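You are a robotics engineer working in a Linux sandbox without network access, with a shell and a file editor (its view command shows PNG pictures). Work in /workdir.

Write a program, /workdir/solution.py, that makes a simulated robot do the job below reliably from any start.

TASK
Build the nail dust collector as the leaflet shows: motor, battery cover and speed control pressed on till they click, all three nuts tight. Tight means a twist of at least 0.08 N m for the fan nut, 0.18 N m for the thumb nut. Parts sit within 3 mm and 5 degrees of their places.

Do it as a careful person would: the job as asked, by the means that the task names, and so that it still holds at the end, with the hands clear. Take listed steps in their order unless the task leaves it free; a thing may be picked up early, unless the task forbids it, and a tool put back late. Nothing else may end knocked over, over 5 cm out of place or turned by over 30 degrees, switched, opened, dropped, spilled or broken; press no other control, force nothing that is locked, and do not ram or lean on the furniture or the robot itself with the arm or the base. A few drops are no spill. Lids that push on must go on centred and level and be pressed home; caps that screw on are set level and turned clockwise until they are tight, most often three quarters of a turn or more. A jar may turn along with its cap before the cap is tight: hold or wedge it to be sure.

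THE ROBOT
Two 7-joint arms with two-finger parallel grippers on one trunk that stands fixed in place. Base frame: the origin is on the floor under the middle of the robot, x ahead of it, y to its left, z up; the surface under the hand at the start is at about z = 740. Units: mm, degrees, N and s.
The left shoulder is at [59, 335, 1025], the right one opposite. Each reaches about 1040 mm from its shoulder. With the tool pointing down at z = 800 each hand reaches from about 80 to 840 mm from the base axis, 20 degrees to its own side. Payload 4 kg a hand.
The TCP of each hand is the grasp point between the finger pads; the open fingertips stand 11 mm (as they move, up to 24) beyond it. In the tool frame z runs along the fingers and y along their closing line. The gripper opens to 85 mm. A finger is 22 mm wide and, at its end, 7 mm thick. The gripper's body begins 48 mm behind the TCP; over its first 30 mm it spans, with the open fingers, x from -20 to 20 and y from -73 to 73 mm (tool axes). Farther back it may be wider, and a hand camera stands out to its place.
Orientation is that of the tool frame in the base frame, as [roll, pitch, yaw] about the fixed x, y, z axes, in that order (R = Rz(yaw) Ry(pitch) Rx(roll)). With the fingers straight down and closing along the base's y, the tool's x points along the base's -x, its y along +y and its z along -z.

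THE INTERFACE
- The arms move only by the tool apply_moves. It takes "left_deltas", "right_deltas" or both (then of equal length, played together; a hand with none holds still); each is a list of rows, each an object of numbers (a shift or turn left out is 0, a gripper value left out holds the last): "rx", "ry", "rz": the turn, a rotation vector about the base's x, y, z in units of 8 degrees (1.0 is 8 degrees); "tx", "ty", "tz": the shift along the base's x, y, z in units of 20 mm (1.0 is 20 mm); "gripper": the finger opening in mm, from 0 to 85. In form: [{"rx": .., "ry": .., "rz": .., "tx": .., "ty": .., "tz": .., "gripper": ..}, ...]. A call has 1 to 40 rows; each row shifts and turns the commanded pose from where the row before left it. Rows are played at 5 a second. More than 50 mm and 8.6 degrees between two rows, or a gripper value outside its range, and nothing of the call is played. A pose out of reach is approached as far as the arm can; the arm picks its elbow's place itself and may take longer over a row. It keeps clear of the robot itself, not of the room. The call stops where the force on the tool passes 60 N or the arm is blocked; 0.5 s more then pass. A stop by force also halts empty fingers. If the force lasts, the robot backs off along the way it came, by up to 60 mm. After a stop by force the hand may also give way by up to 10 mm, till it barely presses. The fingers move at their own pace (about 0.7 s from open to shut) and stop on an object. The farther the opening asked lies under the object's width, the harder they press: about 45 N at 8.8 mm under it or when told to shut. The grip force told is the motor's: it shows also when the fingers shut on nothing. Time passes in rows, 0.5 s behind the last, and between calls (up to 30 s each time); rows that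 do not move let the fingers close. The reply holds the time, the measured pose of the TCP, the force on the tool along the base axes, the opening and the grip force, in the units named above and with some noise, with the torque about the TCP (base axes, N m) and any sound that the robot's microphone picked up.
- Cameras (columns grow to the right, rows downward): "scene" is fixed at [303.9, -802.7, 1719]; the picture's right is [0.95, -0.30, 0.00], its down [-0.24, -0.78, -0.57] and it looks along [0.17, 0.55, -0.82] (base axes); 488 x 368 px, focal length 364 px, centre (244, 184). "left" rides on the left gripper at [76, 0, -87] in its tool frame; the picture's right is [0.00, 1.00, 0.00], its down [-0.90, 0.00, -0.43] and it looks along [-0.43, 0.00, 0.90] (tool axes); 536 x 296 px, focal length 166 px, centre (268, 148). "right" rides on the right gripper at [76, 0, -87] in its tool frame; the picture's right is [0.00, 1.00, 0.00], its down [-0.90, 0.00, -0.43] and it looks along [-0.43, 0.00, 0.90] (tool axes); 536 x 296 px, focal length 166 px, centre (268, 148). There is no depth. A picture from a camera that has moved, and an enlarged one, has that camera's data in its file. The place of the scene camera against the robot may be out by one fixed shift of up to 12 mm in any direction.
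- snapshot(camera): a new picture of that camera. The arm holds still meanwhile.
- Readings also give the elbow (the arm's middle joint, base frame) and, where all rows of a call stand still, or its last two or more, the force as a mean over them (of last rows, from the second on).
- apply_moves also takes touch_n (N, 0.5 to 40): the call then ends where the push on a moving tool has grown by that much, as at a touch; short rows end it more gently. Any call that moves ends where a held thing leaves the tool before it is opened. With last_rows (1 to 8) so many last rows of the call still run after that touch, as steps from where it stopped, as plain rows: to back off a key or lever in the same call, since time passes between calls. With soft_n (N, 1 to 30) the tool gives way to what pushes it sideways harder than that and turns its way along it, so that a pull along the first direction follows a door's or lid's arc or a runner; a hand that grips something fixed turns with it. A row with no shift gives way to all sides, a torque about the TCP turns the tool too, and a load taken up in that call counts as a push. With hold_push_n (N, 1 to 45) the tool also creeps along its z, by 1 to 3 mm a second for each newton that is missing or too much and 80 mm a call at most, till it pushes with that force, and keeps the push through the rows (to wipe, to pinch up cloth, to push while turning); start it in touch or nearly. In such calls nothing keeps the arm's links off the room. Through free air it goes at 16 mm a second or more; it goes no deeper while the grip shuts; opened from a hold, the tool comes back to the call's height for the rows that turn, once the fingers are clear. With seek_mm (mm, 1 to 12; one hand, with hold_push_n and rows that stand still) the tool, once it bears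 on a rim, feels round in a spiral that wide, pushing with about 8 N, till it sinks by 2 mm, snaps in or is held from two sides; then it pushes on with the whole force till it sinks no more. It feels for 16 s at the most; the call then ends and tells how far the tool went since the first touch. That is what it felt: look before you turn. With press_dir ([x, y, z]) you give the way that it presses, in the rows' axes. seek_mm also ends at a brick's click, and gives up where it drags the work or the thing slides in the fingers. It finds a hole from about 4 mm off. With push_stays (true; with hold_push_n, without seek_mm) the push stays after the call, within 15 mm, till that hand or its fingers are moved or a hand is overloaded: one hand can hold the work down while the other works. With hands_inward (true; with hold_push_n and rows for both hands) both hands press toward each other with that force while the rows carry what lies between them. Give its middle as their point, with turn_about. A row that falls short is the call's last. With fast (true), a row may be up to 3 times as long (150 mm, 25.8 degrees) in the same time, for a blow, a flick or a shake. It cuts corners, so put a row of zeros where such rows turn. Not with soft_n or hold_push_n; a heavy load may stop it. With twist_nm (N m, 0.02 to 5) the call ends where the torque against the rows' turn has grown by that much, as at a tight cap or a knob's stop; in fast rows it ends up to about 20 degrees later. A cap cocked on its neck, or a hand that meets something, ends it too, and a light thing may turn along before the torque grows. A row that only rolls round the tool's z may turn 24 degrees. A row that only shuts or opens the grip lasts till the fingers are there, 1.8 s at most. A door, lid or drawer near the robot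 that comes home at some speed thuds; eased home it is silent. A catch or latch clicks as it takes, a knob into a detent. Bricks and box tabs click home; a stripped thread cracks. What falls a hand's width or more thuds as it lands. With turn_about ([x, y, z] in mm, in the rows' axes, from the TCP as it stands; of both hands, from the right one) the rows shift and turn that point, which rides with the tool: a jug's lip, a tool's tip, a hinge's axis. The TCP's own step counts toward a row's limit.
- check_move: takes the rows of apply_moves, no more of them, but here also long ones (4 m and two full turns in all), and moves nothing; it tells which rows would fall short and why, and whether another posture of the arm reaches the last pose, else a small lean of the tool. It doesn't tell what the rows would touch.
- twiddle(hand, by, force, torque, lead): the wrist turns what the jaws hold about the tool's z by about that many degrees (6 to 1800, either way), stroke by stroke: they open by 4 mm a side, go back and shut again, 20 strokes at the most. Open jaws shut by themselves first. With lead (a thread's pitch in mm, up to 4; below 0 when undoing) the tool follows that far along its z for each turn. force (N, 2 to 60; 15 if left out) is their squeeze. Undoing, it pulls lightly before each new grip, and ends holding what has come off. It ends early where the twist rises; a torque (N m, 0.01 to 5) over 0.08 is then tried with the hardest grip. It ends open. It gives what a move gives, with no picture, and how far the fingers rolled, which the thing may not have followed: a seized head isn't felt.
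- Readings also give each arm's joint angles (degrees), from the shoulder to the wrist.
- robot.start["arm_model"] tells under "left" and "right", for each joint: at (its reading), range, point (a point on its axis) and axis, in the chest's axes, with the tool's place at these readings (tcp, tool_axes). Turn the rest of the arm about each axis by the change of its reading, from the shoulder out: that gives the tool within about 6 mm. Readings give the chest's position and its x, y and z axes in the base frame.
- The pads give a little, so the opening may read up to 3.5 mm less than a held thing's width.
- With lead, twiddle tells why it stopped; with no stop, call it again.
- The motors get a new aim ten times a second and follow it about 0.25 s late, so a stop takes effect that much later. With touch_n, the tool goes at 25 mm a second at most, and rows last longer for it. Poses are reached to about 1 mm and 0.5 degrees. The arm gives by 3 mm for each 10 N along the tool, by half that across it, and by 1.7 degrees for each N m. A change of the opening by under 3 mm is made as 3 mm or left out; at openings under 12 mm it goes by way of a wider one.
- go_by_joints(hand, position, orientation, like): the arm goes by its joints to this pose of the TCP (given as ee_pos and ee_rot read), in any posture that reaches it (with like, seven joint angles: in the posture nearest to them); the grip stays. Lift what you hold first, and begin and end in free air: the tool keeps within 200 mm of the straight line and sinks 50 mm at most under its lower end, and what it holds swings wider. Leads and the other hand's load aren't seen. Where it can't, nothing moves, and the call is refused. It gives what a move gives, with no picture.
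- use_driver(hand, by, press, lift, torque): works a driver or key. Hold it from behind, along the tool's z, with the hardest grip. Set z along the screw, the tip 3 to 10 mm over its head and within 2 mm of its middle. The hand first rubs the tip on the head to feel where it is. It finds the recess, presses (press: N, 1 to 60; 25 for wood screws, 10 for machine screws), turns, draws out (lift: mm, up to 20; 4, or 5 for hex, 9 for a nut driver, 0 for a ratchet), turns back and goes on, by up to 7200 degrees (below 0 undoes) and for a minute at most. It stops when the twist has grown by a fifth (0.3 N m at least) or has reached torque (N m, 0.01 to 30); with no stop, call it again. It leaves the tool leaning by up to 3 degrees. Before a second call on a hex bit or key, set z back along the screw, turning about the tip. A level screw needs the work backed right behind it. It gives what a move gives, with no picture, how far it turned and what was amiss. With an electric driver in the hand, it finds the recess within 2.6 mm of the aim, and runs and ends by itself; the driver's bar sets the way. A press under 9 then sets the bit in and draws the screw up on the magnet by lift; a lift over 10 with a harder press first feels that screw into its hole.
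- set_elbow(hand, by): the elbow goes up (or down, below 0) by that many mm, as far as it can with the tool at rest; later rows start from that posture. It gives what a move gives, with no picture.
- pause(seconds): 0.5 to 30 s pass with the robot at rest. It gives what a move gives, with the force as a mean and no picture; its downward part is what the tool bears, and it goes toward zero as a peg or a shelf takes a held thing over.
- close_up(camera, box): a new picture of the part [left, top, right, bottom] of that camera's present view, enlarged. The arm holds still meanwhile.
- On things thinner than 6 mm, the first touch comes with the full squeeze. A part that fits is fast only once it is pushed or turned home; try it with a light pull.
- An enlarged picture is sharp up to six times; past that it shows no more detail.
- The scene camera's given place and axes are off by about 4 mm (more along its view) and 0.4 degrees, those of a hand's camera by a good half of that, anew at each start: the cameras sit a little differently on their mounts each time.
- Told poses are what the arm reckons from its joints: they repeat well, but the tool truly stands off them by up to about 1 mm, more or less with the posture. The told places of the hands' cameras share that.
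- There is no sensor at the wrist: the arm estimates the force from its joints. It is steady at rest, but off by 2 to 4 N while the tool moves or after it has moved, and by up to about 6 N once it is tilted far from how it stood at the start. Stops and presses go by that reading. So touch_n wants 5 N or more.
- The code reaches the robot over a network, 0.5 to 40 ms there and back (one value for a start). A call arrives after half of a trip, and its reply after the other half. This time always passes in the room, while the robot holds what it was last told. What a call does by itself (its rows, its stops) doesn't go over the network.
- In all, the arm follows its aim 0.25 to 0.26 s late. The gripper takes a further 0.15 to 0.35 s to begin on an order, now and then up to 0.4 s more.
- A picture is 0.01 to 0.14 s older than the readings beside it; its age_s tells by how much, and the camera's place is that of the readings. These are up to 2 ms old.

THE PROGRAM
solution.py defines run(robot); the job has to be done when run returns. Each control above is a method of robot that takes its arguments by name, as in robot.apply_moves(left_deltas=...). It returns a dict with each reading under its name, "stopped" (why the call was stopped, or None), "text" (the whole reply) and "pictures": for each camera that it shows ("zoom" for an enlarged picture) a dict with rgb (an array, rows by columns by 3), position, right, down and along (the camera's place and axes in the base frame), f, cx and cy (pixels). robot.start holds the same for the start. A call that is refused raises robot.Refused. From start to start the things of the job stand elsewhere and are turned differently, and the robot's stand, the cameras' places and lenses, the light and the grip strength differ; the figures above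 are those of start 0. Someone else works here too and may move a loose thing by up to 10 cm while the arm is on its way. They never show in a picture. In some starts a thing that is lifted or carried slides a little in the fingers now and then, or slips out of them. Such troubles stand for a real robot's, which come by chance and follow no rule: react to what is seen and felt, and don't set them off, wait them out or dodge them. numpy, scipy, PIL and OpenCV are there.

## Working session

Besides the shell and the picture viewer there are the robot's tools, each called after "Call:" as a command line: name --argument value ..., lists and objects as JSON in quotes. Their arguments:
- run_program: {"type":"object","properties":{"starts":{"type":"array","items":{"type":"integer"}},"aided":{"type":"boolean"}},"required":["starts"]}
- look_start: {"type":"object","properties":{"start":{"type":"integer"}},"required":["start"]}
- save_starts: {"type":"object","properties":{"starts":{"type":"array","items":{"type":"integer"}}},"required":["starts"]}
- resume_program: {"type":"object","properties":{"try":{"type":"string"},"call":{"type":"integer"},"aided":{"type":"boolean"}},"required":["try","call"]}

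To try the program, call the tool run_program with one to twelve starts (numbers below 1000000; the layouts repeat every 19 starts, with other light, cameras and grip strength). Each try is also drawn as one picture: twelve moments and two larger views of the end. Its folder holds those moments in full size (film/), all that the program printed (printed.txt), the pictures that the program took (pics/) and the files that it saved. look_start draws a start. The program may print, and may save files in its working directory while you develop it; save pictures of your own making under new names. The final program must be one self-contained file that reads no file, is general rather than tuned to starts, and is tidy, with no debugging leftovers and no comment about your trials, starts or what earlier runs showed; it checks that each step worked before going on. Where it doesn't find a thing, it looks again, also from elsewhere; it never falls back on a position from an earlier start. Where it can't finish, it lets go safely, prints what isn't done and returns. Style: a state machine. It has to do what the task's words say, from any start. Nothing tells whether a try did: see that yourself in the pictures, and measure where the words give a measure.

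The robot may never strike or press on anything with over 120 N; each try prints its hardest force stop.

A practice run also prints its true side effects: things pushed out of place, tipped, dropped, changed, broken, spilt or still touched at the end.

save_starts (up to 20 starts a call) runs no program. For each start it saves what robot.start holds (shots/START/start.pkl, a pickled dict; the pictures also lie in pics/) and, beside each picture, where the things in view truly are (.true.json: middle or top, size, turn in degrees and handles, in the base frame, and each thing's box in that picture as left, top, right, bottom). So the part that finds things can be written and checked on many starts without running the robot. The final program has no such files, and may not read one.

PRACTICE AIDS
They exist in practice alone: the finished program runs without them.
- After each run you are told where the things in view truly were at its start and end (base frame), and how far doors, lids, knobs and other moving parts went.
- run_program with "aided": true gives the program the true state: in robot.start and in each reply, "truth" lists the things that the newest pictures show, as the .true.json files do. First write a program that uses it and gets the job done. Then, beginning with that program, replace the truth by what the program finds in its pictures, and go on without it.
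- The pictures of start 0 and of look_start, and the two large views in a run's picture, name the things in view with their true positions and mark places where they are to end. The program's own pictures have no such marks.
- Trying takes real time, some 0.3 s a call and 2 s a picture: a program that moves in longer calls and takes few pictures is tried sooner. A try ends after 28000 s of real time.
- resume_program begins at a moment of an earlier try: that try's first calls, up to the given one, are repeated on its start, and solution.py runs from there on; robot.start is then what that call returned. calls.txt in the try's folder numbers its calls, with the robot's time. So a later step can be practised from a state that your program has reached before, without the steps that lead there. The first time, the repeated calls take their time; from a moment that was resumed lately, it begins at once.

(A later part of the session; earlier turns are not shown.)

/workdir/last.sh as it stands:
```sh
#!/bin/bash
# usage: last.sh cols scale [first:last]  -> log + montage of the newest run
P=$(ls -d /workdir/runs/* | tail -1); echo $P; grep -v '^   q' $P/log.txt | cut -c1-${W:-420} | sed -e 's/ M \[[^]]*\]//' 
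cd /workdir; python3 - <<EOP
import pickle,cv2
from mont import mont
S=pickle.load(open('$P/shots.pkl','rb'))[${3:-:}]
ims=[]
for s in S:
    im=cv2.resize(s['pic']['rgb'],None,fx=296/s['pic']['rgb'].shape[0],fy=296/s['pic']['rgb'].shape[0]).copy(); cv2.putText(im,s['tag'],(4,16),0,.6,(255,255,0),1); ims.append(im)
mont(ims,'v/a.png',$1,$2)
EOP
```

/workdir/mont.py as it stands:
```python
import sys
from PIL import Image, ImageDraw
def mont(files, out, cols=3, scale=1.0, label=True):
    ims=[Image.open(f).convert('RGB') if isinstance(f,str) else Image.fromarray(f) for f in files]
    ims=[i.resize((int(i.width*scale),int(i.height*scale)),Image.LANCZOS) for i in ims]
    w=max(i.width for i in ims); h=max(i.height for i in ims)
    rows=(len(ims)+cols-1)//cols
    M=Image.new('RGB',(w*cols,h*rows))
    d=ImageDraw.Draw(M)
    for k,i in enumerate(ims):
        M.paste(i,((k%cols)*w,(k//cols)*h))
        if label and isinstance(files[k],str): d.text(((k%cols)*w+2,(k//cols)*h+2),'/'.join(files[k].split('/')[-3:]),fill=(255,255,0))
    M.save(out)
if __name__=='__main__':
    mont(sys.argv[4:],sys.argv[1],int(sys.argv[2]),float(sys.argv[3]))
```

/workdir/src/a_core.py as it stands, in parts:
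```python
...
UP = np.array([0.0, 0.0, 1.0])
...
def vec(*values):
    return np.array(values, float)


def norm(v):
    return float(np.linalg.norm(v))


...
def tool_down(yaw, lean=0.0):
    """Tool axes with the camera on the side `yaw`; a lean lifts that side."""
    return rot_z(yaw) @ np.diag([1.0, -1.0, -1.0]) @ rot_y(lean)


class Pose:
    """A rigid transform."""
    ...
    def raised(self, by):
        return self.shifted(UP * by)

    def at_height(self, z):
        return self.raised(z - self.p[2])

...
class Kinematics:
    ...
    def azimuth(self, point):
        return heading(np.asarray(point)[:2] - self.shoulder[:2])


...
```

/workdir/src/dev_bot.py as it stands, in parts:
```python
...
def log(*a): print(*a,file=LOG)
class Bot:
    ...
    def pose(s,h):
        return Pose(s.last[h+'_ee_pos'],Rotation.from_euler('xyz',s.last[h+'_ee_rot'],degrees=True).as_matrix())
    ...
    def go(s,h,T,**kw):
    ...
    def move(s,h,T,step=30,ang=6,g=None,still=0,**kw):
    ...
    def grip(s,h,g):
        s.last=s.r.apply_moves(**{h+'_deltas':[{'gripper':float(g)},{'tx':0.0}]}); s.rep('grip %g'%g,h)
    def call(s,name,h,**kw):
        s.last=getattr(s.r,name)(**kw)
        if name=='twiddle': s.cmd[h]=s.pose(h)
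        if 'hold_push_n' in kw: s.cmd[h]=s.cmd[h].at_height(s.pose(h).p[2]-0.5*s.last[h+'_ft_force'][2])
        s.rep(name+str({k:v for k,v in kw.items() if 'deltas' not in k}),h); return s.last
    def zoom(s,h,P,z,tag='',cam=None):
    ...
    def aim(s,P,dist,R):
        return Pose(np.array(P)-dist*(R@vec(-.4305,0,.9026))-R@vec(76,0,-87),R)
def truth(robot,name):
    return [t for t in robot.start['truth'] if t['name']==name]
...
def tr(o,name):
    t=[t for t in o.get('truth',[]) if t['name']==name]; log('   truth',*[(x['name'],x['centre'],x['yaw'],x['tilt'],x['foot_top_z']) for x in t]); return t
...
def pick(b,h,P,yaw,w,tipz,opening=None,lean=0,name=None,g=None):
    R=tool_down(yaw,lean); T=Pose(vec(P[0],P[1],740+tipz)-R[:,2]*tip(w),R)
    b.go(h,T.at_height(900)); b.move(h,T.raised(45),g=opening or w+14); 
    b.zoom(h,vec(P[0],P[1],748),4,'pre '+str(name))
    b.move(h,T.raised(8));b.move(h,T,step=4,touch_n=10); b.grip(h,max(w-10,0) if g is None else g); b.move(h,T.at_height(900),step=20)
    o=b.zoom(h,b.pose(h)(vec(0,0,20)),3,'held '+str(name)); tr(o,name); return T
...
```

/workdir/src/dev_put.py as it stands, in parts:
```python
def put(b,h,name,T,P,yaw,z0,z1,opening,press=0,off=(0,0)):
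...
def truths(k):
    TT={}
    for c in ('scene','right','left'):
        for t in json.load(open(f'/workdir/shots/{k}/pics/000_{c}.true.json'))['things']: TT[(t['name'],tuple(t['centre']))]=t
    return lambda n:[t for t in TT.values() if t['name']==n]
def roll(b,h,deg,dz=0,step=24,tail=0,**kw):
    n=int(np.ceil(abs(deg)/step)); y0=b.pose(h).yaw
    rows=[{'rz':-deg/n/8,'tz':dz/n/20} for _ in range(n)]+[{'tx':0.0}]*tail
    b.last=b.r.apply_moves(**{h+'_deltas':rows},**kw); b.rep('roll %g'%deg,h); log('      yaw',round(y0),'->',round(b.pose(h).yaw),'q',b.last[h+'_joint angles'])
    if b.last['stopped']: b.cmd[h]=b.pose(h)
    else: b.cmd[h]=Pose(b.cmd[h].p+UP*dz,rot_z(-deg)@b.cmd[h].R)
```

View /workdir/v/a.png

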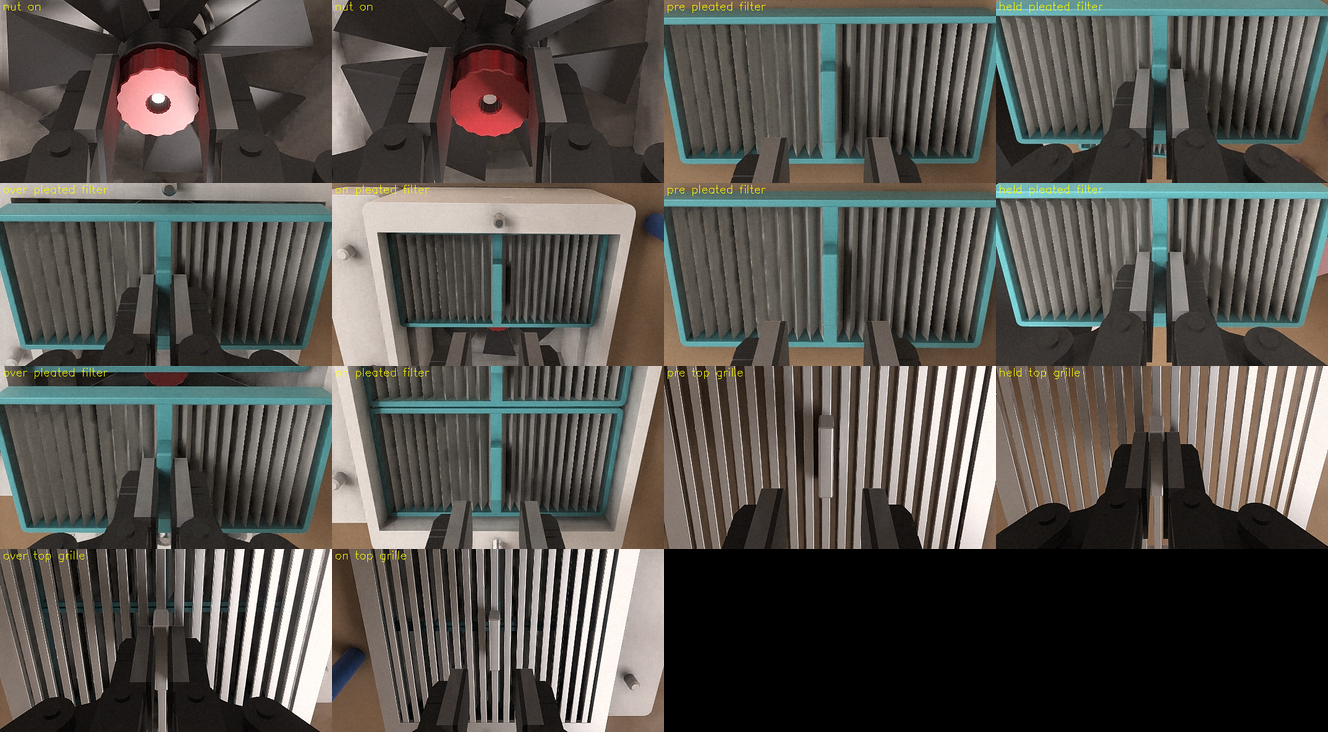

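```bash
cd /workdir
tail -1 runs/014_start2/calls.txt && cat > t1.py <<'EOF'
def run(robot):
    b=Bot(robot); truth=truths(2)
    H=vec(490.3,84.5,740); h='left'
    def yaws(P):
        o=b.zoom(h,P+vec(0,0,95),4,'nut on'); d={t['name']:t for t in o['truth']}
        n=min([t for t in o['truth'] if t['name']=='thumb nut'],key=lambda t:norm(np.array(t['centre'][:2])-P[:2]))
        log('    nut',n['yaw'],n['centre'],n['foot_top_z'],n['tilt'],'housing',d['collector housing']['yaw'],d['collector housing']['centre'])
    P=H+vec(0,78,0)
    T=pick(b,h,truth('thumb nut')[0]['centre'],-45,26,1.5,name='thumb nut')
    az=b.k[h].azimuth(P); y0=az+144
    put(b,h,'thumb nut',T,P,y0,101,90,0)
    z=b.pose(h).p[2]
    for i in range(12):
        b.cmd[h]=Pose(vec(P[0],P[1],z),b.cmd[h].R)
        roll(b,h,288,-0.8,tail=2); z-=0.8
        yaws(P)
        if b.last[h+'_ft_force'][2]>5: break
        b.grip(h,33); roll(b,h,-288,tail=0,fast=True,step=48); b.grip(h,22)
EOF
cat src/a_core.py src/dev_bot.py src/dev_put.py t1.py > solution.py
```

```text
312 461.9 s apply_moves
```

Call:
resume_program --try "014_start2" --call 312 --aided true

```text
start 2: the program crashed; ended at 490 s after 16 calls; force stops 0; side effects: none; picture: runs/015_start2/film.png
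truly, at the start (base frame, mm): fan wheel middle [317.0, 454.0, 748.0], turned 98.0 degrees; battery middle [618.0, 143.0, 772.0], turned 164.0 degrees; battery middle [490.0, -115.0, 772.0], turned -91.0 degrees; battery middle [614.0, -171.0, 772.0], turned 54.0 degrees; pleated filter middle [368.0, -154.0, 752.0], turned -103.0 degrees; pleated filter middle [325.0, -284.0, 752.0], turned -110.0 degrees; top grille middle [585.0, 348.0, 748.0], turned 89.0 degrees; wrist pad middle [550.0, -374.0, 755.0], turned 118.0 degrees; fan motor middle [454.0, 439.0, 758.0], turned 15.0 degrees; fan nut middle [410.0, 208.0, 746.0], turned -77.0 degrees; battery cover middle [430.0, -384.0, 756.0], turned -89.0 degrees; speed control middle [263.0, -38.0, 748.0], turned 142.0 degrees; thumb nut middle [288.0, 124.0, 746.0], turned -83.0 degrees; thumb nut middle [304.0, 37.0, 746.0], turned -141.0 degrees; collector housing middle [465.0, 49.0, 788.0], turned -90.0 degrees; battery rack middle [555.0, -160.0, 751.0], turned -90.0 degrees
truly, at the end (base frame, mm): fan wheel middle [491.0, 85.0, 773.0], turned -93.0 degrees; battery middle [618.0, 143.0, 772.0], turned 164.0 degrees; battery middle [490.0, -115.0, 772.0], turned -91.0 degrees; battery middle [614.0, -171.0, 772.0], turned 54.0 degrees; pleated filter middle [489.0, 119.0, 809.0], turned -90.0 degrees; pleated filter middle [489.0, 51.0, 809.0], turned -90.0 degrees; top grille middle [489.0, 85.0, 831.0], turned 90.0 degrees; wrist pad middle [550.0, -374.0, 755.0], turned 118.0 degrees; fan motor middle [490.0, 85.0, 768.0], turned 45.0 degrees; fan nut middle [490.0, 85.0, 787.0], turned 22.0 degrees; battery cover middle [430.0, -384.0, 756.0], turned -89.0 degrees; speed control middle [263.0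, -38.0, 748.0], turned 142.0 degrees; thumb nut middle [490.0, 163.0, 837.0], turned 158.0 degrees; thumb nut middle [304.0, 37.0, 746.0], turned -141.0 degrees; collector housing middle [465.0, 50.0, 788.0], turned -90.0 degrees; dust collector leaflet middle [796.0, 11.0, 873.0], turned -92.0 degrees
Traceback (most recent call last):
  File "solution.py", line 310, in run
    b.grip(h,33); roll(b,h,-288,tail=0,fast=True,step=48); b.grip(h,22)
                  ~~~~^^^^^^^^^^^^^^^^^^^^^^^^^^^^^^^^^^^
  File "solution.py", line 290, in roll
    b.last=b.r.apply_moves(**{h+'_deltas':rows},**kw); b.rep('roll %g'%deg,h); log('      yaw',round(y0),'->',round(b.pose(h).yaw),'q',b.last[h+'_joint angles'])
           ~~~~~~~~~~~~~~~^^^^^^^^^^^^^^^^^^^^^^^^^^^
Refused: row 1 steps farther than a row can; nothing moved
```

```bash
cd /workdir && ./last.sh 4 0.5 :8 | grep -v " q \[" | cut -c1-200; tail -20 $(ls -d runs/* | tail -1)/printed.txt
```

```text
/workdir/runs/015_start2
go l t466/103 [288.  124.  900.1] e[0.  0.  0.1] F 0.4 -1.0 0.5 Mz 0.07 w 20.0 0.0
move l t467/104 [287.6 124.5 809.7] e[-0.4  0.5 -0.3] F 0.6 -1.5 0.9 Mz 0.13 w 40.0 0.1
move l t468/106 [288.  124.4 772.7] e[ 0.   0.4 -0.3] F -0.9 -1.0 1.6 Mz 0.2 w 40.0 0.1
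move l t469/107 [287.6 124.4 765.3] e[-0.4  0.4  0.3] F -0.3 -1.1 1.2 Mz 0.35 w 40.0 0.1
grip 16 l t470/108 [287.5 124.3 765.4]  F -0.5 -1.3 1.6 Mz 0.33 w 25.6 44.8
move l t472/110 [287.3 124.4 900.5] e[-0.7  0.4  0.5] F -0.4 -2.2 -0.1 Mz 0.01 w 25.6 45.0
   truth ('thumb nut', [288.0, 124.0, 881.0], -83.0, 0, [875.0, 887.0]) ('thumb nut', [304.0, 37.0, 746.0], -141.0, 0, [740.0, 752.0])
go l t480/120 [490.2 162.4 920.2] e[-0.1 -0.1  0.2] F -0.3 -0.9 0.1 Mz 0.1 w 25.6 44.6
move l t481/121 [489.9 162.8 865.7] e[-0.4  0.3 -0.3] F -0.1 -0.8 1.1 Mz 0.22 w 25.6 44.8
move l t483/125 [490.7 162.3 857.4] e[ 0.4 -0.2  5.4] F -0.3 -1.3 1.5 Mz 0.17 w 25.6 44.5 stopped in row 4 (left hand): TOUCH
roll 288 l t488/142 [490.2 162.8 856.3]  F -1.7 -1.1 3.8 Mz 0.2 w 25.6 44.3
    nut 158.0 [490.0, 163.0, 837.0] [831.0, 843.0] 0 housing -90.0 [465.0, 50.0, 788.0]
grip 33 l t490/145 [490.2 162.8 855.7]  F -0.5 -1.5 1.8 Mz 0.27 w 33.6 0.0
Traceback (most recent call last):
  File "solution.py", line 310, in run
    b.grip(h,33); roll(b,h,-288,tail=0,fast=True,step=48); b.grip(h,22)
                  ~~~~^^^^^^^^^^^^^^^^^^^^^^^^^^^^^^^^^^^
  File "solution.py", line 290, in roll
    b.last=b.r.apply_moves(**{h+'_deltas':rows},**kw); b.rep('roll %g'%deg,h); log('      yaw',round(y0),'->',round(b.pose(h).yaw),'q',b.last[h+'_joint angles'])
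           ~~~~~~~~~~~~~~~^^^^^^^^^^^^^^^^^^^^^^^^^^^
Refused: row 1 steps farther than a row can; nothing moved
```

```bash
cd /workdir && sed -i 's/,fast=True,step=48//' t1.py && cat src/a_core.py src/dev_bot.py src/dev_put.py t1.py > solution.py
```

```text
(no output)
```

Call:
resume_program --try "014_start2" --call 312 --aided true

```text
start 2: the program ran to its end; ended at 616 s after 69 calls; force stops 0; side effects: dc grille is still touched; picture: runs/016_start2/film.png
truly, at the start (base frame, mm): fan wheel middle [317.0, 454.0, 748.0], turned 98.0 degrees; battery middle [618.0, 143.0, 772.0], turned 164.0 degrees; battery middle [490.0, -115.0, 772.0], turned -91.0 degrees; battery middle [614.0, -171.0, 772.0], turned 54.0 degrees; pleated filter middle [368.0, -154.0, 752.0], turned -103.0 degrees; pleated filter middle [325.0, -284.0, 752.0], turned -110.0 degrees; top grille middle [585.0, 348.0, 748.0], turned 89.0 degrees; wrist pad middle [550.0, -374.0, 755.0], turned 118.0 degrees; fan motor middle [454.0, 439.0, 758.0], turned 15.0 degrees; fan nut middle [410.0, 208.0, 746.0], turned -77.0 degrees; battery cover middle [430.0, -384.0, 756.0], turned -89.0 degrees; speed control middle [263.0, -38.0, 748.0], turned 142.0 degrees; thumb nut middle [288.0, 124.0, 746.0], turned -83.0 degrees; thumb nut middle [304.0, 37.0, 746.0], turned -141.0 degrees; collector housing middle [465.0, 49.0, 788.0], turned -90.0 degrees; battery rack middle [555.0, -160.0, 751.0], turned -90.0 degrees
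truly, at the end (base frame, mm): battery middle [618.0, 143.0, 772.0], turned 164.0 degrees; battery middle [490.0, -115.0, 772.0], turned -91.0 degrees; battery middle [614.0, -171.0, 772.0], turned 54.0 degrees; pleated filter middle [518.0, 165.0, 808.0], turned -97.0 degrees; pleated filter middle [510.0, 97.0, 809.0], turned -97.0 degrees; top grille middle [514.0, 131.0, 831.0], turned 83.0 degrees; wrist pad middle [550.0, -374.0, 755.0], turned 118.0 degrees; battery cover middle [430.0, -384.0, 756.0], turned -89.0 degrees; speed control middle [263.0, -38.0, 748.0], turned 142.0 degrees; thumb nut middle [524.0, 208.0, 832.0], turned 17.0 degrees; thumb nut middle [304.0, 37.0, 746.0], turned -141.0 degrees; collector housing middle [486.0, 99.0, 788.0], turned -97.0 degrees; dust collector leaflet middle [796.0, 11.0, 873.0], turned -92.0 degrees; battery rack middle [555.0, -160.0, 751.0], turned -90.0 degrees
```

```bash
cd /workdir && ./last.sh 4 0.5 :12 | grep -v " q \[" | cut -c1-200 | tail -42; tail -3 $(ls -d runs/* | tail -1)/printed.txt
```

```text
roll 288 l t523/123 [489.8 162.9 852. ]  F -2.8 0.9 1.0 Mz 0.07 w 24.0 18.4
    nut 37.0 [491.0, 163.0, 835.0] [829.0, 841.0] 0 housing -90.0 [465.0, 50.0, 788.0]
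grip 33 l t524/127 [490.7 162.4 852.4]  F -0.9 -0.5 -0.1 Mz 0.08 w 33.2 0.1
roll -288 l t529/130 [490.7 162.1 852.4]  F -0.2 -1.2 0.7 Mz 0.08 w 33.2 0.1
grip 22 l t530/133 [490.6 162.8 852.1]  F -0.9 -1.0 0.8 Mz -0.05 w 26.0 19.5
roll 288 l t535/149 [490.6 163.1 851. ]  F -2.3 -0.2 0.6 Mz 0.13 w 25.6 18.9
    nut 112.0 [490.0, 163.0, 834.0] [828.0, 840.0] 0 housing -90.0 [465.0, 50.0, 788.0]
grip 33 l t536/152 [490.  162.5 851.3]  F 0.1 -0.8 0.5 Mz 0.13 w 32.8 0.0
roll -288 l t540/156 [490.6 162.7 851.2]  F 1.0 0.0 1.8 Mz 0.07 w 32.8 0.1
grip 22 l t542/158 [490.4 162.8 851.4]  F 0.3 0.2 0.9 Mz 0.07 w 25.2 19.0
roll 288 l t546/173 [490.2 163.3 849.9]  F -1.4 1.6 0.4 Mz 0.09 w 24.0 19.1
    nut 173.0 [490.0, 163.0, 833.0] [827.0, 839.0] 0 housing -90.0 [465.0, 50.0, 788.0]
grip 33 l t547/176 [490.2 162.2 850.1]  F 0.4 -1.3 0.3 Mz 0.08 w 33.2 0.2
roll -288 l t552/181 [491.2 162.6 850.2]  F 1.9 -0.9 0.4 Mz 0.03 w 33.2 0.1
grip 22 l t553/183 [490.4 162.6 849.8]  F 1.0 -0.2 0.5 Mz 0.05 w 25.6 19.4
roll 288 l t558/201 [489.6 163.1 849.9]  F -3.7 -0.1 3.2 Mz 0.12 w 24.0 18.2
    nut -98.0 [491.0, 163.0, 832.0] [826.0, 838.0] 0 housing -90.0 [465.0, 50.0, 788.0]
grip 33 l t560/205 [489.5 163.2 850. ]  F 0.6 -1.7 0.7 Mz 0.06 w 33.2 0.1
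roll -288 l t564/217 [490.6 161.6 849.1]  F 1.2 0.0 2.3 Mz 0.04 w 33.2 0.1
grip 22 l t565/221 [490.8 162.9 849.8]  F 2.9 -0.5 2.5 Mz 0.02 w 26.0 19.6
roll 288 l t570/242 [489.1 162.6 849.6]  F -3.9 0.5 4.1 Mz 0.4 w 25.2 20.6
    nut 45.0 [497.0, 165.0, 832.0] [826.0, 838.0] 0 housing -92.0 [467.0, 53.0, 788.0]
grip 33 l t571/248 [489.1 162.6 849.7]  F -0.1 -2.9 0.9 Mz 0.01 w 32.8 0.0
roll -288 l t576/267 [491.9 162.7 849.2]  F 1.2 -0.2 3.1 Mz 0.15 w 32.8 0.8
grip 22 l t578/275 [493.5 164.2 849.6]  F 5.1 3.2 3.3 Mz 0.14 w 25.2 19.6
roll 288 l t580/288 [490.4 167.  849.7]  F 0.1 -1.0 1.1 Mz 0.07 w 22.0 0.4 stopped in row 7 (left hand): the held thing left the tool
    nut 15.0 [512.0, 158.0, 832.0] [826.0, 838.0] 0 housing -98.0 [472.0, 50.0, 788.0]
grip 33 l t582/291 [490.8 167.4 849.9]  F -0.4 -0.7 0.4 Mz 0.1 w 32.8 0.1
roll -288 l t586/306 [489.7 163.9 853.5]  F -5.6 -2.9 5.1 Mz -0.12 w 32.8 0.2 left hand out of reach, approached as far as the arm can: row 11 (row 11: joint 6, 7 at its end (1 is at the shoulder); sh
grip 22 l t587/308 [490.2 168.4 850.2]  F 0.7 -1.6 1.8 Mz 0.18 w 21.6 0.0
roll 288 l t592/324 [491.3 168.8 849.9]  F 0.8 0.0 2.6 Mz 0.13 w 21.6 0.1
    nut 16.0 [524.0, 208.0, 832.0] [826.0, 838.0] 0 housing -97.0 [486.0, 99.0, 788.0]
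grip 33 l t593/330 [490.1 168.4 849. ]  F -0.6 -1.0 2.1 Mz 0.1 w 32.8 0.3
roll -288 l t598/343 [490.4 167.4 849.3]  F -0.6 -2.4 3.0 Mz 0.14 w 32.8 0.4
grip 22 l t599/350 [490.  168.3 849.9]  F 0.0 -2.4 3.3 Mz 0.06 w 21.6 0.0
roll 288 l t604/366 [491.5 167.3 850.1]  F 1.7 -1.9 4.1 Mz 0.12 w 22.0 0.1
    nut 17.0 [524.0, 208.0, 832.0] [826.0, 838.0] 0 housing -97.0 [486.0, 99.0, 788.0]
grip 33 l t605/371 [490.5 167.1 849. ]  F -1.0 -1.6 3.6 Mz 0.11 w 32.8 0.1
roll -288 l t610/385 [490.8 167.8 849.2]  F 0.0 -2.1 4.3 Mz 0.17 w 32.8 0.5
grip 22 l t611/389 [490.3 168.  849.7]  F 0.5 0.0 5.9 Mz 0.08 w 22.8 0.0
roll 288 l t616/405 [489.9 165.  849.8]  F -2.1 -2.4 7.3 Mz 0.11 w 22.4 1.1
    nut 17.0 [524.0, 208.0, 832.0] [826.0, 838.0] 0 housing -97.0 [486.0, 99.0, 788.0]
```

```bash
cd /workdir
grep -n "" runs/016_start2/calls.txt | sed -n 335,352p | cut -d: -f2- | tr '\n' ';'; cat > t1.py <<'EOF'
def run(robot):
    b=Bot(robot); truth=truths(2)
    H=vec(490.3,84.5,740); h='left'
    def yaws(P):
        o=b.zoom(h,P+vec(0,0,95),4,'nut on'); d={t['name']:t for t in o['truth']}
        n=min([t for t in o['truth'] if t['name']=='thumb nut'],key=lambda t:norm(np.array(t['centre'][:2])-P[:2]))
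        log('    nut',n['yaw'],n['centre'],n['foot_top_z'],n['tilt'],'housing',d['collector housing']['yaw'],d['collector housing']['centre'])
    P=H+vec(0,78,0)
    yaws(P)
    for i in range(3):
        b.call('twiddle',h,hand=h,by=720,force=15,torque=0.3,lead=1.0); yaws(P); log(b.last[h+'_joint angles'])
EOF
cat src/a_core.py src/dev_bot.py src/dev_put.py t1.py > solution.py
```

```text
335 511.4 s apply_moves;336 511.4 s close_up;337 512.8 s apply_moves;338 517.0 s apply_moves;339 518.3 s apply_moves;340 523.0 s apply_moves;341 523.0 s close_up;342 524.4 s apply_moves;343 528.8 s apply_moves;344 530.0 s apply_moves;345 534.7 s apply_moves;346 534.7 s close_up;347 536.0 s apply_moves;348 540.4 s apply_moves;349 541.5 s apply_moves;350 546.1 s apply_moves;351 546.1 s close_up;352 547.4 s apply_moves;
```

Call:
resume_program --try "016_start2" --call 348 --aided true

```text
start 2: the program ran to its end; ended at 629 s after 7 calls; force stops 0; side effects: none; picture: runs/017_start2/film.png
truly, at the start (base frame, mm): fan wheel middle [317.0, 454.0, 748.0], turned 98.0 degrees; battery middle [618.0, 143.0, 772.0], turned 164.0 degrees; battery middle [490.0, -115.0, 772.0], turned -91.0 degrees; battery middle [614.0, -171.0, 772.0], turned 54.0 degrees; pleated filter middle [368.0, -154.0, 752.0], turned -103.0 degrees; pleated filter middle [325.0, -284.0, 752.0], turned -110.0 degrees; top grille middle [585.0, 348.0, 748.0], turned 89.0 degrees; wrist pad middle [550.0, -374.0, 755.0], turned 118.0 degrees; fan motor middle [454.0, 439.0, 758.0], turned 15.0 degrees; fan nut middle [410.0, 208.0, 746.0], turned -77.0 degrees; battery cover middle [430.0, -384.0, 756.0], turned -89.0 degrees; speed control middle [263.0, -38.0, 748.0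], turned 142.0 degrees; thumb nut middle [288.0, 124.0, 746.0], turned -83.0 degrees; thumb nut middle [304.0, 37.0, 746.0], turned -141.0 degrees; collector housing middle [465.0, 49.0, 788.0], turned -90.0 degrees; battery rack middle [555.0, -160.0, 751.0], turned -90.0 degrees
truly, at the end (base frame, mm): battery middle [618.0, 143.0, 772.0], turned 164.0 degrees; battery middle [490.0, -115.0, 772.0], turned -91.0 degrees; battery middle [614.0, -171.0, 772.0], turned 54.0 degrees; pleated filter middle [487.0, 117.0, 809.0], turned -89.0 degrees; pleated filter middle [488.0, 48.0, 809.0], turned -90.0 degrees; top grille middle [487.0, 82.0, 831.0], turned 90.0 degrees; wrist pad middle [550.0, -374.0, 755.0], turned 118.0 degrees; battery cover middle [430.0, -384.0, 756.0], turned -89.0 degrees; speed control middle [263.0, -38.0, 748.0], turned 142.0 degrees; thumb nut middle [488.0, 160.0, 832.0], turned 64.0 degrees; thumb nut middle [304.0, 37.0, 746.0], turned -141.0 degrees; collector housing middle [463.0, 47.0, 788.0], turned -90.0 degrees; dust collector leaflet middle [796.0, 11.0, 873.0], turned -92.0 degrees; battery rack middle [555.0, -160.0, 751.0], turned -90.0 degrees
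```

```bash
cd /workdir && ./last.sh 4 0.62 :12 | grep -v " q \[" | cut -c1-400 | tail -42; tail -3 $(ls -d runs/* | tail -1)/printed.txt
```

```text
/workdir/runs/017_start2
    nut 112.0 [490.0, 163.0, 834.0] [828.0, 840.0] 0 housing -90.0 [465.0, 50.0, 788.0]
twiddle{'hand': 'left', 'by': 720, 'force': 15, 'torque': 0.3, 'lead': 1.0} l t600/261 [490.4 164.  849.8]  F 0.2 -1.7 1.6 Mz 0.01 w 37.2 0.0 fingers rolled: 583.0 strokes: 7 stopped: the twist at the wrist rose to the torque asked for
    nut 164.0 [491.0, 163.0, 832.0] [826.0, 838.0] 0 housing -90.0 [465.0, 51.0, 788.0]
[15.3, 34.1, -8.4, 99.4, 6.5, 47.0, 76.4]
twiddle{'hand': 'left', 'by': 720, 'force': 15, 'torque': 0.3, 'lead': 1.0} l t617/302 [490.6 163.2 849.8]  F 0.4 -1.5 0.9 Mz 0.07 w 38.4 0.0 fingers rolled: 84.0 strokes: 3 stopped: the twist at the wrist rose to the torque asked for
    nut 71.0 [490.0, 162.0, 832.0] [826.0, 838.0] 0 housing -90.0 [465.0, 49.0, 788.0]
[-1.9, 39.1, -35.4, 98.8, 27.6, 51.1, 150.6]
twiddle{'hand': 'left', 'by': 720, 'force': 15, 'torque': 0.3, 'lead': 1.0} l t629/335 [490.  161.7 849.5]  F -0.1 -1.3 0.9 Mz 0.02 w 38.4 0.0 fingers rolled: 1.0 strokes: 2 stopped: the twist at the wrist rose to the torque asked for
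    nut 64.0 [488.0, 160.0, 832.0] [826.0, 838.0] 0 housing -90.0 [463.0, 47.0, 788.0]
[-3.1, 39.8, -37.7, 98.7, 29.1, 51.7, 155.7]
```

```bash
cd /workdir && cat > t1.py <<'EOF'
def run(robot):
    b=Bot(robot); truth=truths(2)
    H=vec(490.3,84.5,740); h='left'
    def yaws(P):
        o=b.zoom(h,P+vec(0,0,95),4,'nut on'); d={t['name']:t for t in o['truth']}
        n=min([t for t in o['truth'] if t['name']=='thumb nut'],key=lambda t:norm(np.array(t['centre'][:2])-P[:2]))
        log('    nut',n['yaw'],n['centre'],n['foot_top_z'],n['tilt'],'housing',d['collector housing']['yaw'],d['collector housing']['centre'])
    P=H+vec(0,78,0)
    b.cmd[h]=Pose(vec(P[0],P[1]+.3,851.3),b.cmd[h].R)
    b.grip(h,22); roll(b,h,288,-0.8,tail=1); b.grip(h,33); roll(b,h,-288); b.grip(h,22); roll(b,h,264,-0.7,tail=1); b.grip(h,33); roll(b,h,-264,1.5); yaws(P)
    for i in range(14):
        b.grip(h,10); z=b.cmd[h].p[2]
        roll(b,h,24,-2.5,step=6,tail=1); m=b.last[h+'_wrist_torque'][2]
        b.grip(h,33); log('  DROP',round(m-b.last[h+'_wrist_torque'][2],2)); yaws(P)
        b.move(h,b.cmd[h].at_height(z))
EOF
cat src/a_core.py src/dev_bot.py src/dev_put.py t1.py > solution.py
```

```text
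(no output)
```

Call:
resume_program --try "016_start2" --call 348 --aided true

```text
start 2: the program ran to its end; ended at 638 s after 79 calls; force stops 0; side effects: none; picture: runs/018_start2/film.png
truly, at the start (base frame, mm): fan wheel middle [317.0, 454.0, 748.0], turned 98.0 degrees; battery middle [618.0, 143.0, 772.0], turned 164.0 degrees; battery middle [490.0, -115.0, 772.0], turned -91.0 degrees; battery middle [614.0, -171.0, 772.0], turned 54.0 degrees; pleated filter middle [368.0, -154.0, 752.0], turned -103.0 degrees; pleated filter middle [325.0, -284.0, 752.0], turned -110.0 degrees; top grille middle [585.0, 348.0, 748.0], turned 89.0 degrees; wrist pad middle [550.0, -374.0, 755.0], turned 118.0 degrees; fan motor middle [454.0, 439.0, 758.0], turned 15.0 degrees; fan nut middle [410.0, 208.0, 746.0], turned -77.0 degrees; battery cover middle [430.0, -384.0, 756.0], turned -89.0 degrees; speed control middle [263.0, -38.0, 748.0], turned 142.0 degrees; thumb nut middle [288.0, 124.0, 746.0], turned -83.0 degrees; thumb nut middle [304.0, 37.0, 746.0], turned -141.0 degrees; collector housing middle [465.0, 49.0, 788.0], turned -90.0 degrees; battery rack middle [555.0, -160.0, 751.0], turned -90.0 degrees
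truly, at the end (base frame, mm): battery middle [618.0, 143.0, 772.0], turned 164.0 degrees; battery middle [490.0, -115.0, 772.0], turned -91.0 degrees; battery middle [614.0, -171.0, 772.0], turned 54.0 degrees; pleated filter middle [490.0, 121.0, 809.0], turned -91.0 degrees; pleated filter middle [489.0, 52.0, 809.0], turned -91.0 degrees; top grille middle [490.0, 85.0, 831.0], turned 89.0 degrees; wrist pad middle [550.0, -374.0, 755.0], turned 118.0 degrees; battery cover middle [430.0, -384.0, 756.0], turned -89.0 degrees; speed control middle [263.0, -38.0, 748.0], turned 142.0 degrees; thumb nut middle [492.0, 164.0, 832.0], turned 41.0 degrees; thumb nut middle [304.0, 37.0, 746.0], turned -141.0 degrees; collector housing middle [464.0, 52.0, 788.0], turned -91.0 degrees; dust collector leaflet middle [796.0, 11.0, 873.0], turned -92.0 degrees; battery rack middle [555.0, -160.0, 751.0], turned -90.0 degrees
```

```bash
cd /workdir && ./last.sh 4 0.62 :12 | grep -v " q \[\|^move\|^grip 10" | cut -c1-200 | tail -62; tail -3 $(ls -d runs/* | tail -1)/printed.txt
```

```text
roll -288 l t552/21 [490.6 162.3 850.3]  F 0.5 -0.4 0.7 Mz 0.09 w 33.2 0.1
grip 22 l t553/23 [491.  162.8 850.2]  F 3.9 -0.4 0.8 Mz -0.06 w 25.6 19.7
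roll 264 l t557/33 [490.8 163.3 849.9]  F -1.0 1.7 1.3 Mz 0.06 w 24.0 17.3
grip 33 l t558/36 [489.9 162.  849.1]  F -0.6 -1.1 2.1 Mz 0.11 w 33.2 0.1
roll -264 l t562/40 [490.7 162.6 850. ]  F 0.0 -1.0 0.7 Mz 0.08 w 33.2 0.0
    nut -74.0 [491.0, 163.0, 833.0] [827.0, 839.0] 0 housing -90.0 [465.0, 50.0, 788.0]
roll 24 l t565/48 [490.5 162.9 850. ]  F -1.5 -0.8 5.0 Mz 0.16 w 24.0 51.4
grip 33 l t566/51 [490.6 162.8 850. ]  F -0.2 -1.1 -0.2 Mz 0.11 w 32.8 0.0
  DROP 0.05
    nut -103.0 [491.0, 163.0, 832.0] [826.0, 838.0] 0 housing -90.0 [465.0, 50.0, 788.0]
roll 24 l t570/60 [490.4 162.9 850. ]  F -1.6 -2.0 5.8 Mz 0.11 w 24.0 51.6
grip 33 l t572/64 [490.4 162.8 850. ]  F -0.4 -1.8 1.0 Mz 0.03 w 32.8 0.2
  DROP 0.08
    nut -127.0 [491.0, 163.0, 832.0] [826.0, 838.0] 0 housing -90.0 [465.0, 50.0, 788.0]
roll 24 l t576/74 [490.3 163.  850. ]  F -1.3 -0.4 5.6 Mz 0.05 w 24.0 51.7
grip 33 l t577/77 [490.3 162.9 850.1]  F -0.4 -1.3 -0.6 Mz 0.06 w 32.8 0.0
  DROP -0.01
    nut -151.0 [490.0, 163.0, 832.0] [826.0, 838.0] 0 housing -90.0 [465.0, 50.0, 788.0]
roll 24 l t581/86 [489.9 163.  849.9]  F -3.1 0.3 5.5 Mz 0.0 w 24.0 51.5
grip 33 l t583/89 [489.9 163.  849.9]  F 0.0 -2.2 1.4 Mz 0.08 w 32.8 0.0
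  DROP -0.08
    nut -175.0 [490.0, 163.0, 832.0] [826.0, 838.0] 0 housing -90.0 [465.0, 50.0, 788.0]
roll 24 l t586/98 [489.5 163.4 849.9]  F -3.4 0.7 5.9 Mz 0.06 w 24.0 52.5
grip 33 l t588/101 [489.6 163.4 849.9]  F 0.8 -0.5 1.6 Mz 0.05 w 32.8 0.1
  DROP 0.01
    nut 161.0 [490.0, 163.0, 832.0] [826.0, 838.0] 0 housing -90.0 [465.0, 50.0, 788.0]
roll 24 l t592/109 [490.2 163.4 850.2]  F -1.2 2.1 4.4 Mz 0.07 w 24.0 52.0
grip 33 l t594/111 [490.2 163.3 850.3]  F 0.1 -0.8 1.4 Mz 0.02 w 32.8 0.1
  DROP 0.05
    nut 137.0 [490.0, 163.0, 832.0] [826.0, 838.0] 0 housing -90.0 [465.0, 50.0, 788.0]
roll 24 l t597/119 [490.8 162.7 850.2]  F 0.9 0.4 5.0 Mz 0.1 w 24.0 51.3
grip 33 l t599/122 [490.7 162.8 850.2]  F 0.6 -1.3 0.2 Mz 0.07 w 32.8 0.1
  DROP 0.03
    nut 113.0 [490.0, 163.0, 832.0] [826.0, 838.0] 0 housing -90.0 [465.0, 50.0, 788.0]
roll 24 l t603/129 [490.3 163.  850.1]  F 0.1 1.9 5.2 Mz 0.12 w 24.0 51.5
grip 33 l t605/133 [490.3 163.  850.1]  F 0.7 -1.2 0.6 Mz 0.15 w 32.8 0.1
  DROP -0.03
    nut 89.0 [490.0, 163.0, 832.0] [826.0, 838.0] 0 housing -90.0 [465.0, 50.0, 788.0]
roll 24 l t609/142 [490.1 162.6 850. ]  F -0.8 -2.0 5.0 Mz 0.33 w 24.0 51.3
grip 33 l t610/146 [490.6 162.4 849.2]  F 1.7 -0.9 3.5 Mz 0.05 w 32.8 0.1
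  DROP 0.28
    nut 66.0 [489.0, 164.0, 832.0] [826.0, 838.0] 0 housing -90.0 [465.0, 51.0, 788.0]
roll 24 l t614/156 [491.4 162.8 850.9]  F -1.9 -0.9 4.8 Mz 0.61 w 24.4 51.8
grip 33 l t615/164 [491.4 162.8 850.9]  F -0.7 -1.4 0.8 Mz 0.07 w 33.2 0.1
  DROP 0.54
    nut 45.0 [492.0, 164.0, 832.0] [826.0, 838.0] 0 housing -91.0 [464.0, 51.0, 788.0]
roll 24 l t619/173 [490.4 162.8 850.7]  F 0.1 -1.8 4.6 Mz 0.32 w 26.0 52.0
grip 33 l t621/178 [490.4 162.7 850.8]  F 0.8 -0.6 1.0 Mz 0.13 w 32.4 0.1
  DROP 0.19
    nut 43.0 [492.0, 164.0, 832.0] [826.0, 838.0] 0 housing -91.0 [464.0, 51.0, 788.0]
roll 24 l t625/190 [490.1 163.5 850.3]  F -2.3 0.8 5.4 Mz 0.87 w 24.4 51.9
grip 33 l t626/194 [490.2 163.5 850.4]  F 0.5 -1.5 1.8 Mz 0.15 w 33.2 0.2
  DROP 0.72
    nut 42.0 [492.0, 164.0, 832.0] [826.0, 838.0] 0 housing -91.0 [464.0, 51.0, 788.0]
roll 24 l t630/207 [490.5 164.2 850.7]  F -1.5 2.4 5.0 Mz 0.18 w 26.0 51.8
grip 33 l t632/210 [490.5 164.2 850.7]  F -0.7 -1.3 1.0 Mz 0.02 w 33.6 0.1
  DROP 0.16
    nut 42.0 [492.0, 164.0, 832.0] [826.0, 838.0] 0 housing -91.0 [464.0, 52.0, 788.0]
roll 24 l t636/218 [491.1 164.4 850.9]  F -0.1 2.8 4.0 Mz 0.75 w 24.8 51.5
grip 33 l t638/222 [491.1 164.3 850.9]  F 0.2 -0.8 0.6 Mz 0.12 w 33.6 0.1
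  DROP 0.63
    nut 41.0 [492.0, 164.0, 832.0] [826.0, 838.0] 0 housing -91.0 [464.0, 52.0, 788.0]
```

```bash
cd /workdir
cat > t1.py <<'EOF'
def run(robot):
    b=Bot(robot); truth=truths(2)
    H=vec(489.8,85,740); h='left'
    b.go(h,Pose((300,450,1000),tool_down(0)))
    h='right'
    t=truth('wrist pad')[0]; P=H+vec(-102,0,0)
    b.go(h,b.aim(vec(*t['centre']),170,tool_down(t['yaw']-180,-20))); b.zoom(h,vec(*t['centre']),2.5,'pad end')
    T=pick(b,h,t['centre'],t['yaw']-180,44,18,name='wrist pad')
    b.go(h,Pose((400,0,980),tool_down(90)))
    b.go('left',b.aim(b.pose(h).p-UP*20,260,tool_down(-90,75))); b.zoom('left',b.pose(h).p-UP*25,2.5,'under')
    b.go('left',b.aim(P+UP*70,260,tool_down(-90,65)))
    A=Pose(vec(P[0],P[1],T.p[2]),tool_down(90))
    b.move(h,A.raised(100)); b.move(h,A.raised(75),still=1); b.zoom('left',P+UP*70,4,'over'); b.zoom(h,P+UP*70,2,'over')
    b.move(h,A.raised(48),step=3,touch_n=8); tr(b.zoom('left',P+UP*70,4,'touch'),'wrist pad')
    b.grip(h,52); tr(b.zoom('left',P+UP*70,4,'open'),'wrist pad')
    b.move(h,b.cmd[h].raised(60)); tr(b.zoom('left',P+UP*70,4,'up'),'wrist pad');tr(b.zoom(h,P+UP*70,2,'up'),'collector housing')
EOF
cat src/a_core.py src/dev_bot.py src/dev_put.py t1.py > solution.py
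```

```text
(no output)
```

Call:
resume_program --try "014_start2" --call 312 --aided true

```text
start 2: the program ran to its end; ended at 499 s after 26 calls; force stops 0; side effects: none; picture: runs/019_start2/film.png
truly, at the start (base frame, mm): fan wheel middle [317.0, 454.0, 748.0], turned 98.0 degrees; battery middle [618.0, 143.0, 772.0], turned 164.0 degrees; battery middle [490.0, -115.0, 772.0], turned -91.0 degrees; battery middle [614.0, -171.0, 772.0], turned 54.0 degrees; pleated filter middle [368.0, -154.0, 752.0], turned -103.0 degrees; pleated filter middle [325.0, -284.0, 752.0], turned -110.0 degrees; top grille middle [585.0, 348.0, 748.0], turned 89.0 degrees; wrist pad middle [550.0, -374.0, 755.0], turned 118.0 degrees; fan motor middle [454.0, 439.0, 758.0], turned 15.0 degrees; fan nut middle [410.0, 208.0, 746.0], turned -77.0 degrees; battery cover middle [430.0, -384.0, 756.0], turned -89.0 degrees; speed control middle [263.0, -38.0, 748.0], turned 142.0 degrees; thumb nut middle [288.0, 124.0, 746.0], turned -83.0 degrees; thumb nut middle [304.0, 37.0, 746.0], turned -141.0 degrees; collector housing middle [465.0, 49.0, 788.0], turned -90.0 degrees; battery rack middle [555.0, -160.0, 751.0], turned -90.0 degrees
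truly, at the end (base frame, mm): battery middle [618.0, 143.0, 772.0], turned 164.0 degrees; battery middle [490.0, -115.0, 772.0], turned -91.0 degrees; battery middle [614.0, -171.0, 772.0], turned 54.0 degrees; pleated filter middle [490.0, 119.0, 809.0], turned -90.0 degrees; pleated filter middle [490.0, 50.0, 809.0], turned -90.0 degrees; top grille middle [491.0, 84.0, 831.0], turned 90.0 degrees; wrist pad middle [390.0, 85.0, 807.0], turned -90.0 degrees; battery cover middle [430.0, -384.0, 756.0], turned -89.0 degrees; speed control middle [263.0, -38.0, 748.0], turned 142.0 degrees; thumb nut middle [288.0, 124.0, 746.0], turned -83.0 degrees; thumb nut middle [304.0, 37.0, 746.0], turned -141.0 degrees; collector housing middle [465.0, 50.0, 788.0], turned -90.0 degrees; battery rack middle [555.0, -160.0, 751.0], turned -90.0 degrees; dust collector leaflet middle [796.0, 11.0, 873.0], turned -92.0 degrees
```

```bash
cd /workdir && ./last.sh 3 0.8 :12 | grep -v " q \[" | cut -c1-200 | tail -62; tail -3 $(ls -d runs/* | tail -1)/printed.txt
```

```text
/workdir/runs/019_start2
go l t465/4 [299.8 449.8 999.9] e[-0.2 -0.2 -0.1] F 0.2 -1.1 0.2 Mz 0.01 w 20.0 0.0
go r t469/10 [ 559.2 -391.4  818.2] e[-0.2  0.3 -0.2] F -1.1 0.0 0.9 Mz -0.02 w 20.0 0.1
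go r t471/13 [ 550.2 -373.8  900.7] e[0.2 0.2 0.7] F -0.9 0.4 0.3 Mz -0.15 w 20.0 0.0
move r t472/14 [ 550.1 -374.2  823.9] e[ 0.1 -0.2 -0.7] F -0.4 -1.5 1.9 Mz 0.1 w 58.0 0.0
move r t473/16 [ 549.6 -374.5  786.9] e[-0.4 -0.5 -0.7] F -0.7 -0.2 2.0 Mz 0.07 w 58.0 0.0
move r t474/17 [ 550.  -373.9  779.1] e[ 0.   0.1 -0.5] F -0.3 -0.5 1.5 Mz 0.11 w 58.0 0.0
grip 34 r t475/20 [ 550.1 -373.9  779.2]  F -0.4 -0.4 1.2 Mz 0.12 w 42.0 50.9
move r t477/23 [ 550.4 -373.6  900.2] e[0.4 0.4 0.2] F -0.2 -1.2 -0.1 Mz -0.04 w 42.0 51.2
   truth ('wrist pad', [550.0, -374.0, 876.0], 118.0, 0, [861.0, 892.0])
go r t483/34 [3.994e+02 7.000e-01 9.798e+02] e[-0.6  0.7 -0.2] F 1.0 -0.2 0.1 Mz -0.02 w 42.0 49.8
go l t490/44 [ 399.6  133.9 1032.7] e[ 0.2 -0.1 -0. ] F 0.7 -0.5 -0.5 Mz -0.26 w 20.0 0.0
go l t492/46 [387.6 204.2 904.9] e[-0.2  0.5 -0.1] F 0.7 -1.1 -0.9 Mz -0.09 w 20.0 0.0
move r t493/49 [388.1  85.4 880. ] e[0.3 0.4 0.4] F -0.1 -0.4 0.5 Mz -0.09 w 42.0 50.6
move r t494/51 [387.8  84.6 854.5] e[ 0.  -0.4 -0.1] F -1.5 -0.2 -0.2 Mz -0.09 w 42.0 50.6
move r t496/56 [388.2  84.9 843.4] e[ 0.4 -0.1 15.8] F 0.9 -1.0 2.7 Mz -0.04 w 42.0 50.5 stopped in row 7 (right hand): TOUCH
   truth ('wrist pad', [388.0, 85.0, 819.0], -91.0, 0, [804.0, 835.0])
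grip 52 r t498/62 [387.3  85.5 842.6]  F -3.0 0.3 0.1 Mz 0.0 w 52.8 0.2
   truth ('wrist pad', [390.0, 85.0, 807.0], -90.0, 0, [792.0, 823.0])
move r t499/66 [388.2  85.4 902.8] e[ 0.4  0.4 -0.6] F -0.1 0.4 0.2 Mz -0.08 w 52.8 0.0
   truth ('wrist pad', [390.0, 85.0, 807.0], -90.0, 0, [792.0, 823.0])
   truth ('collector housing', [465.0, 50.0, 788.0], -90.0, 0, [740.0, 837.0])
```

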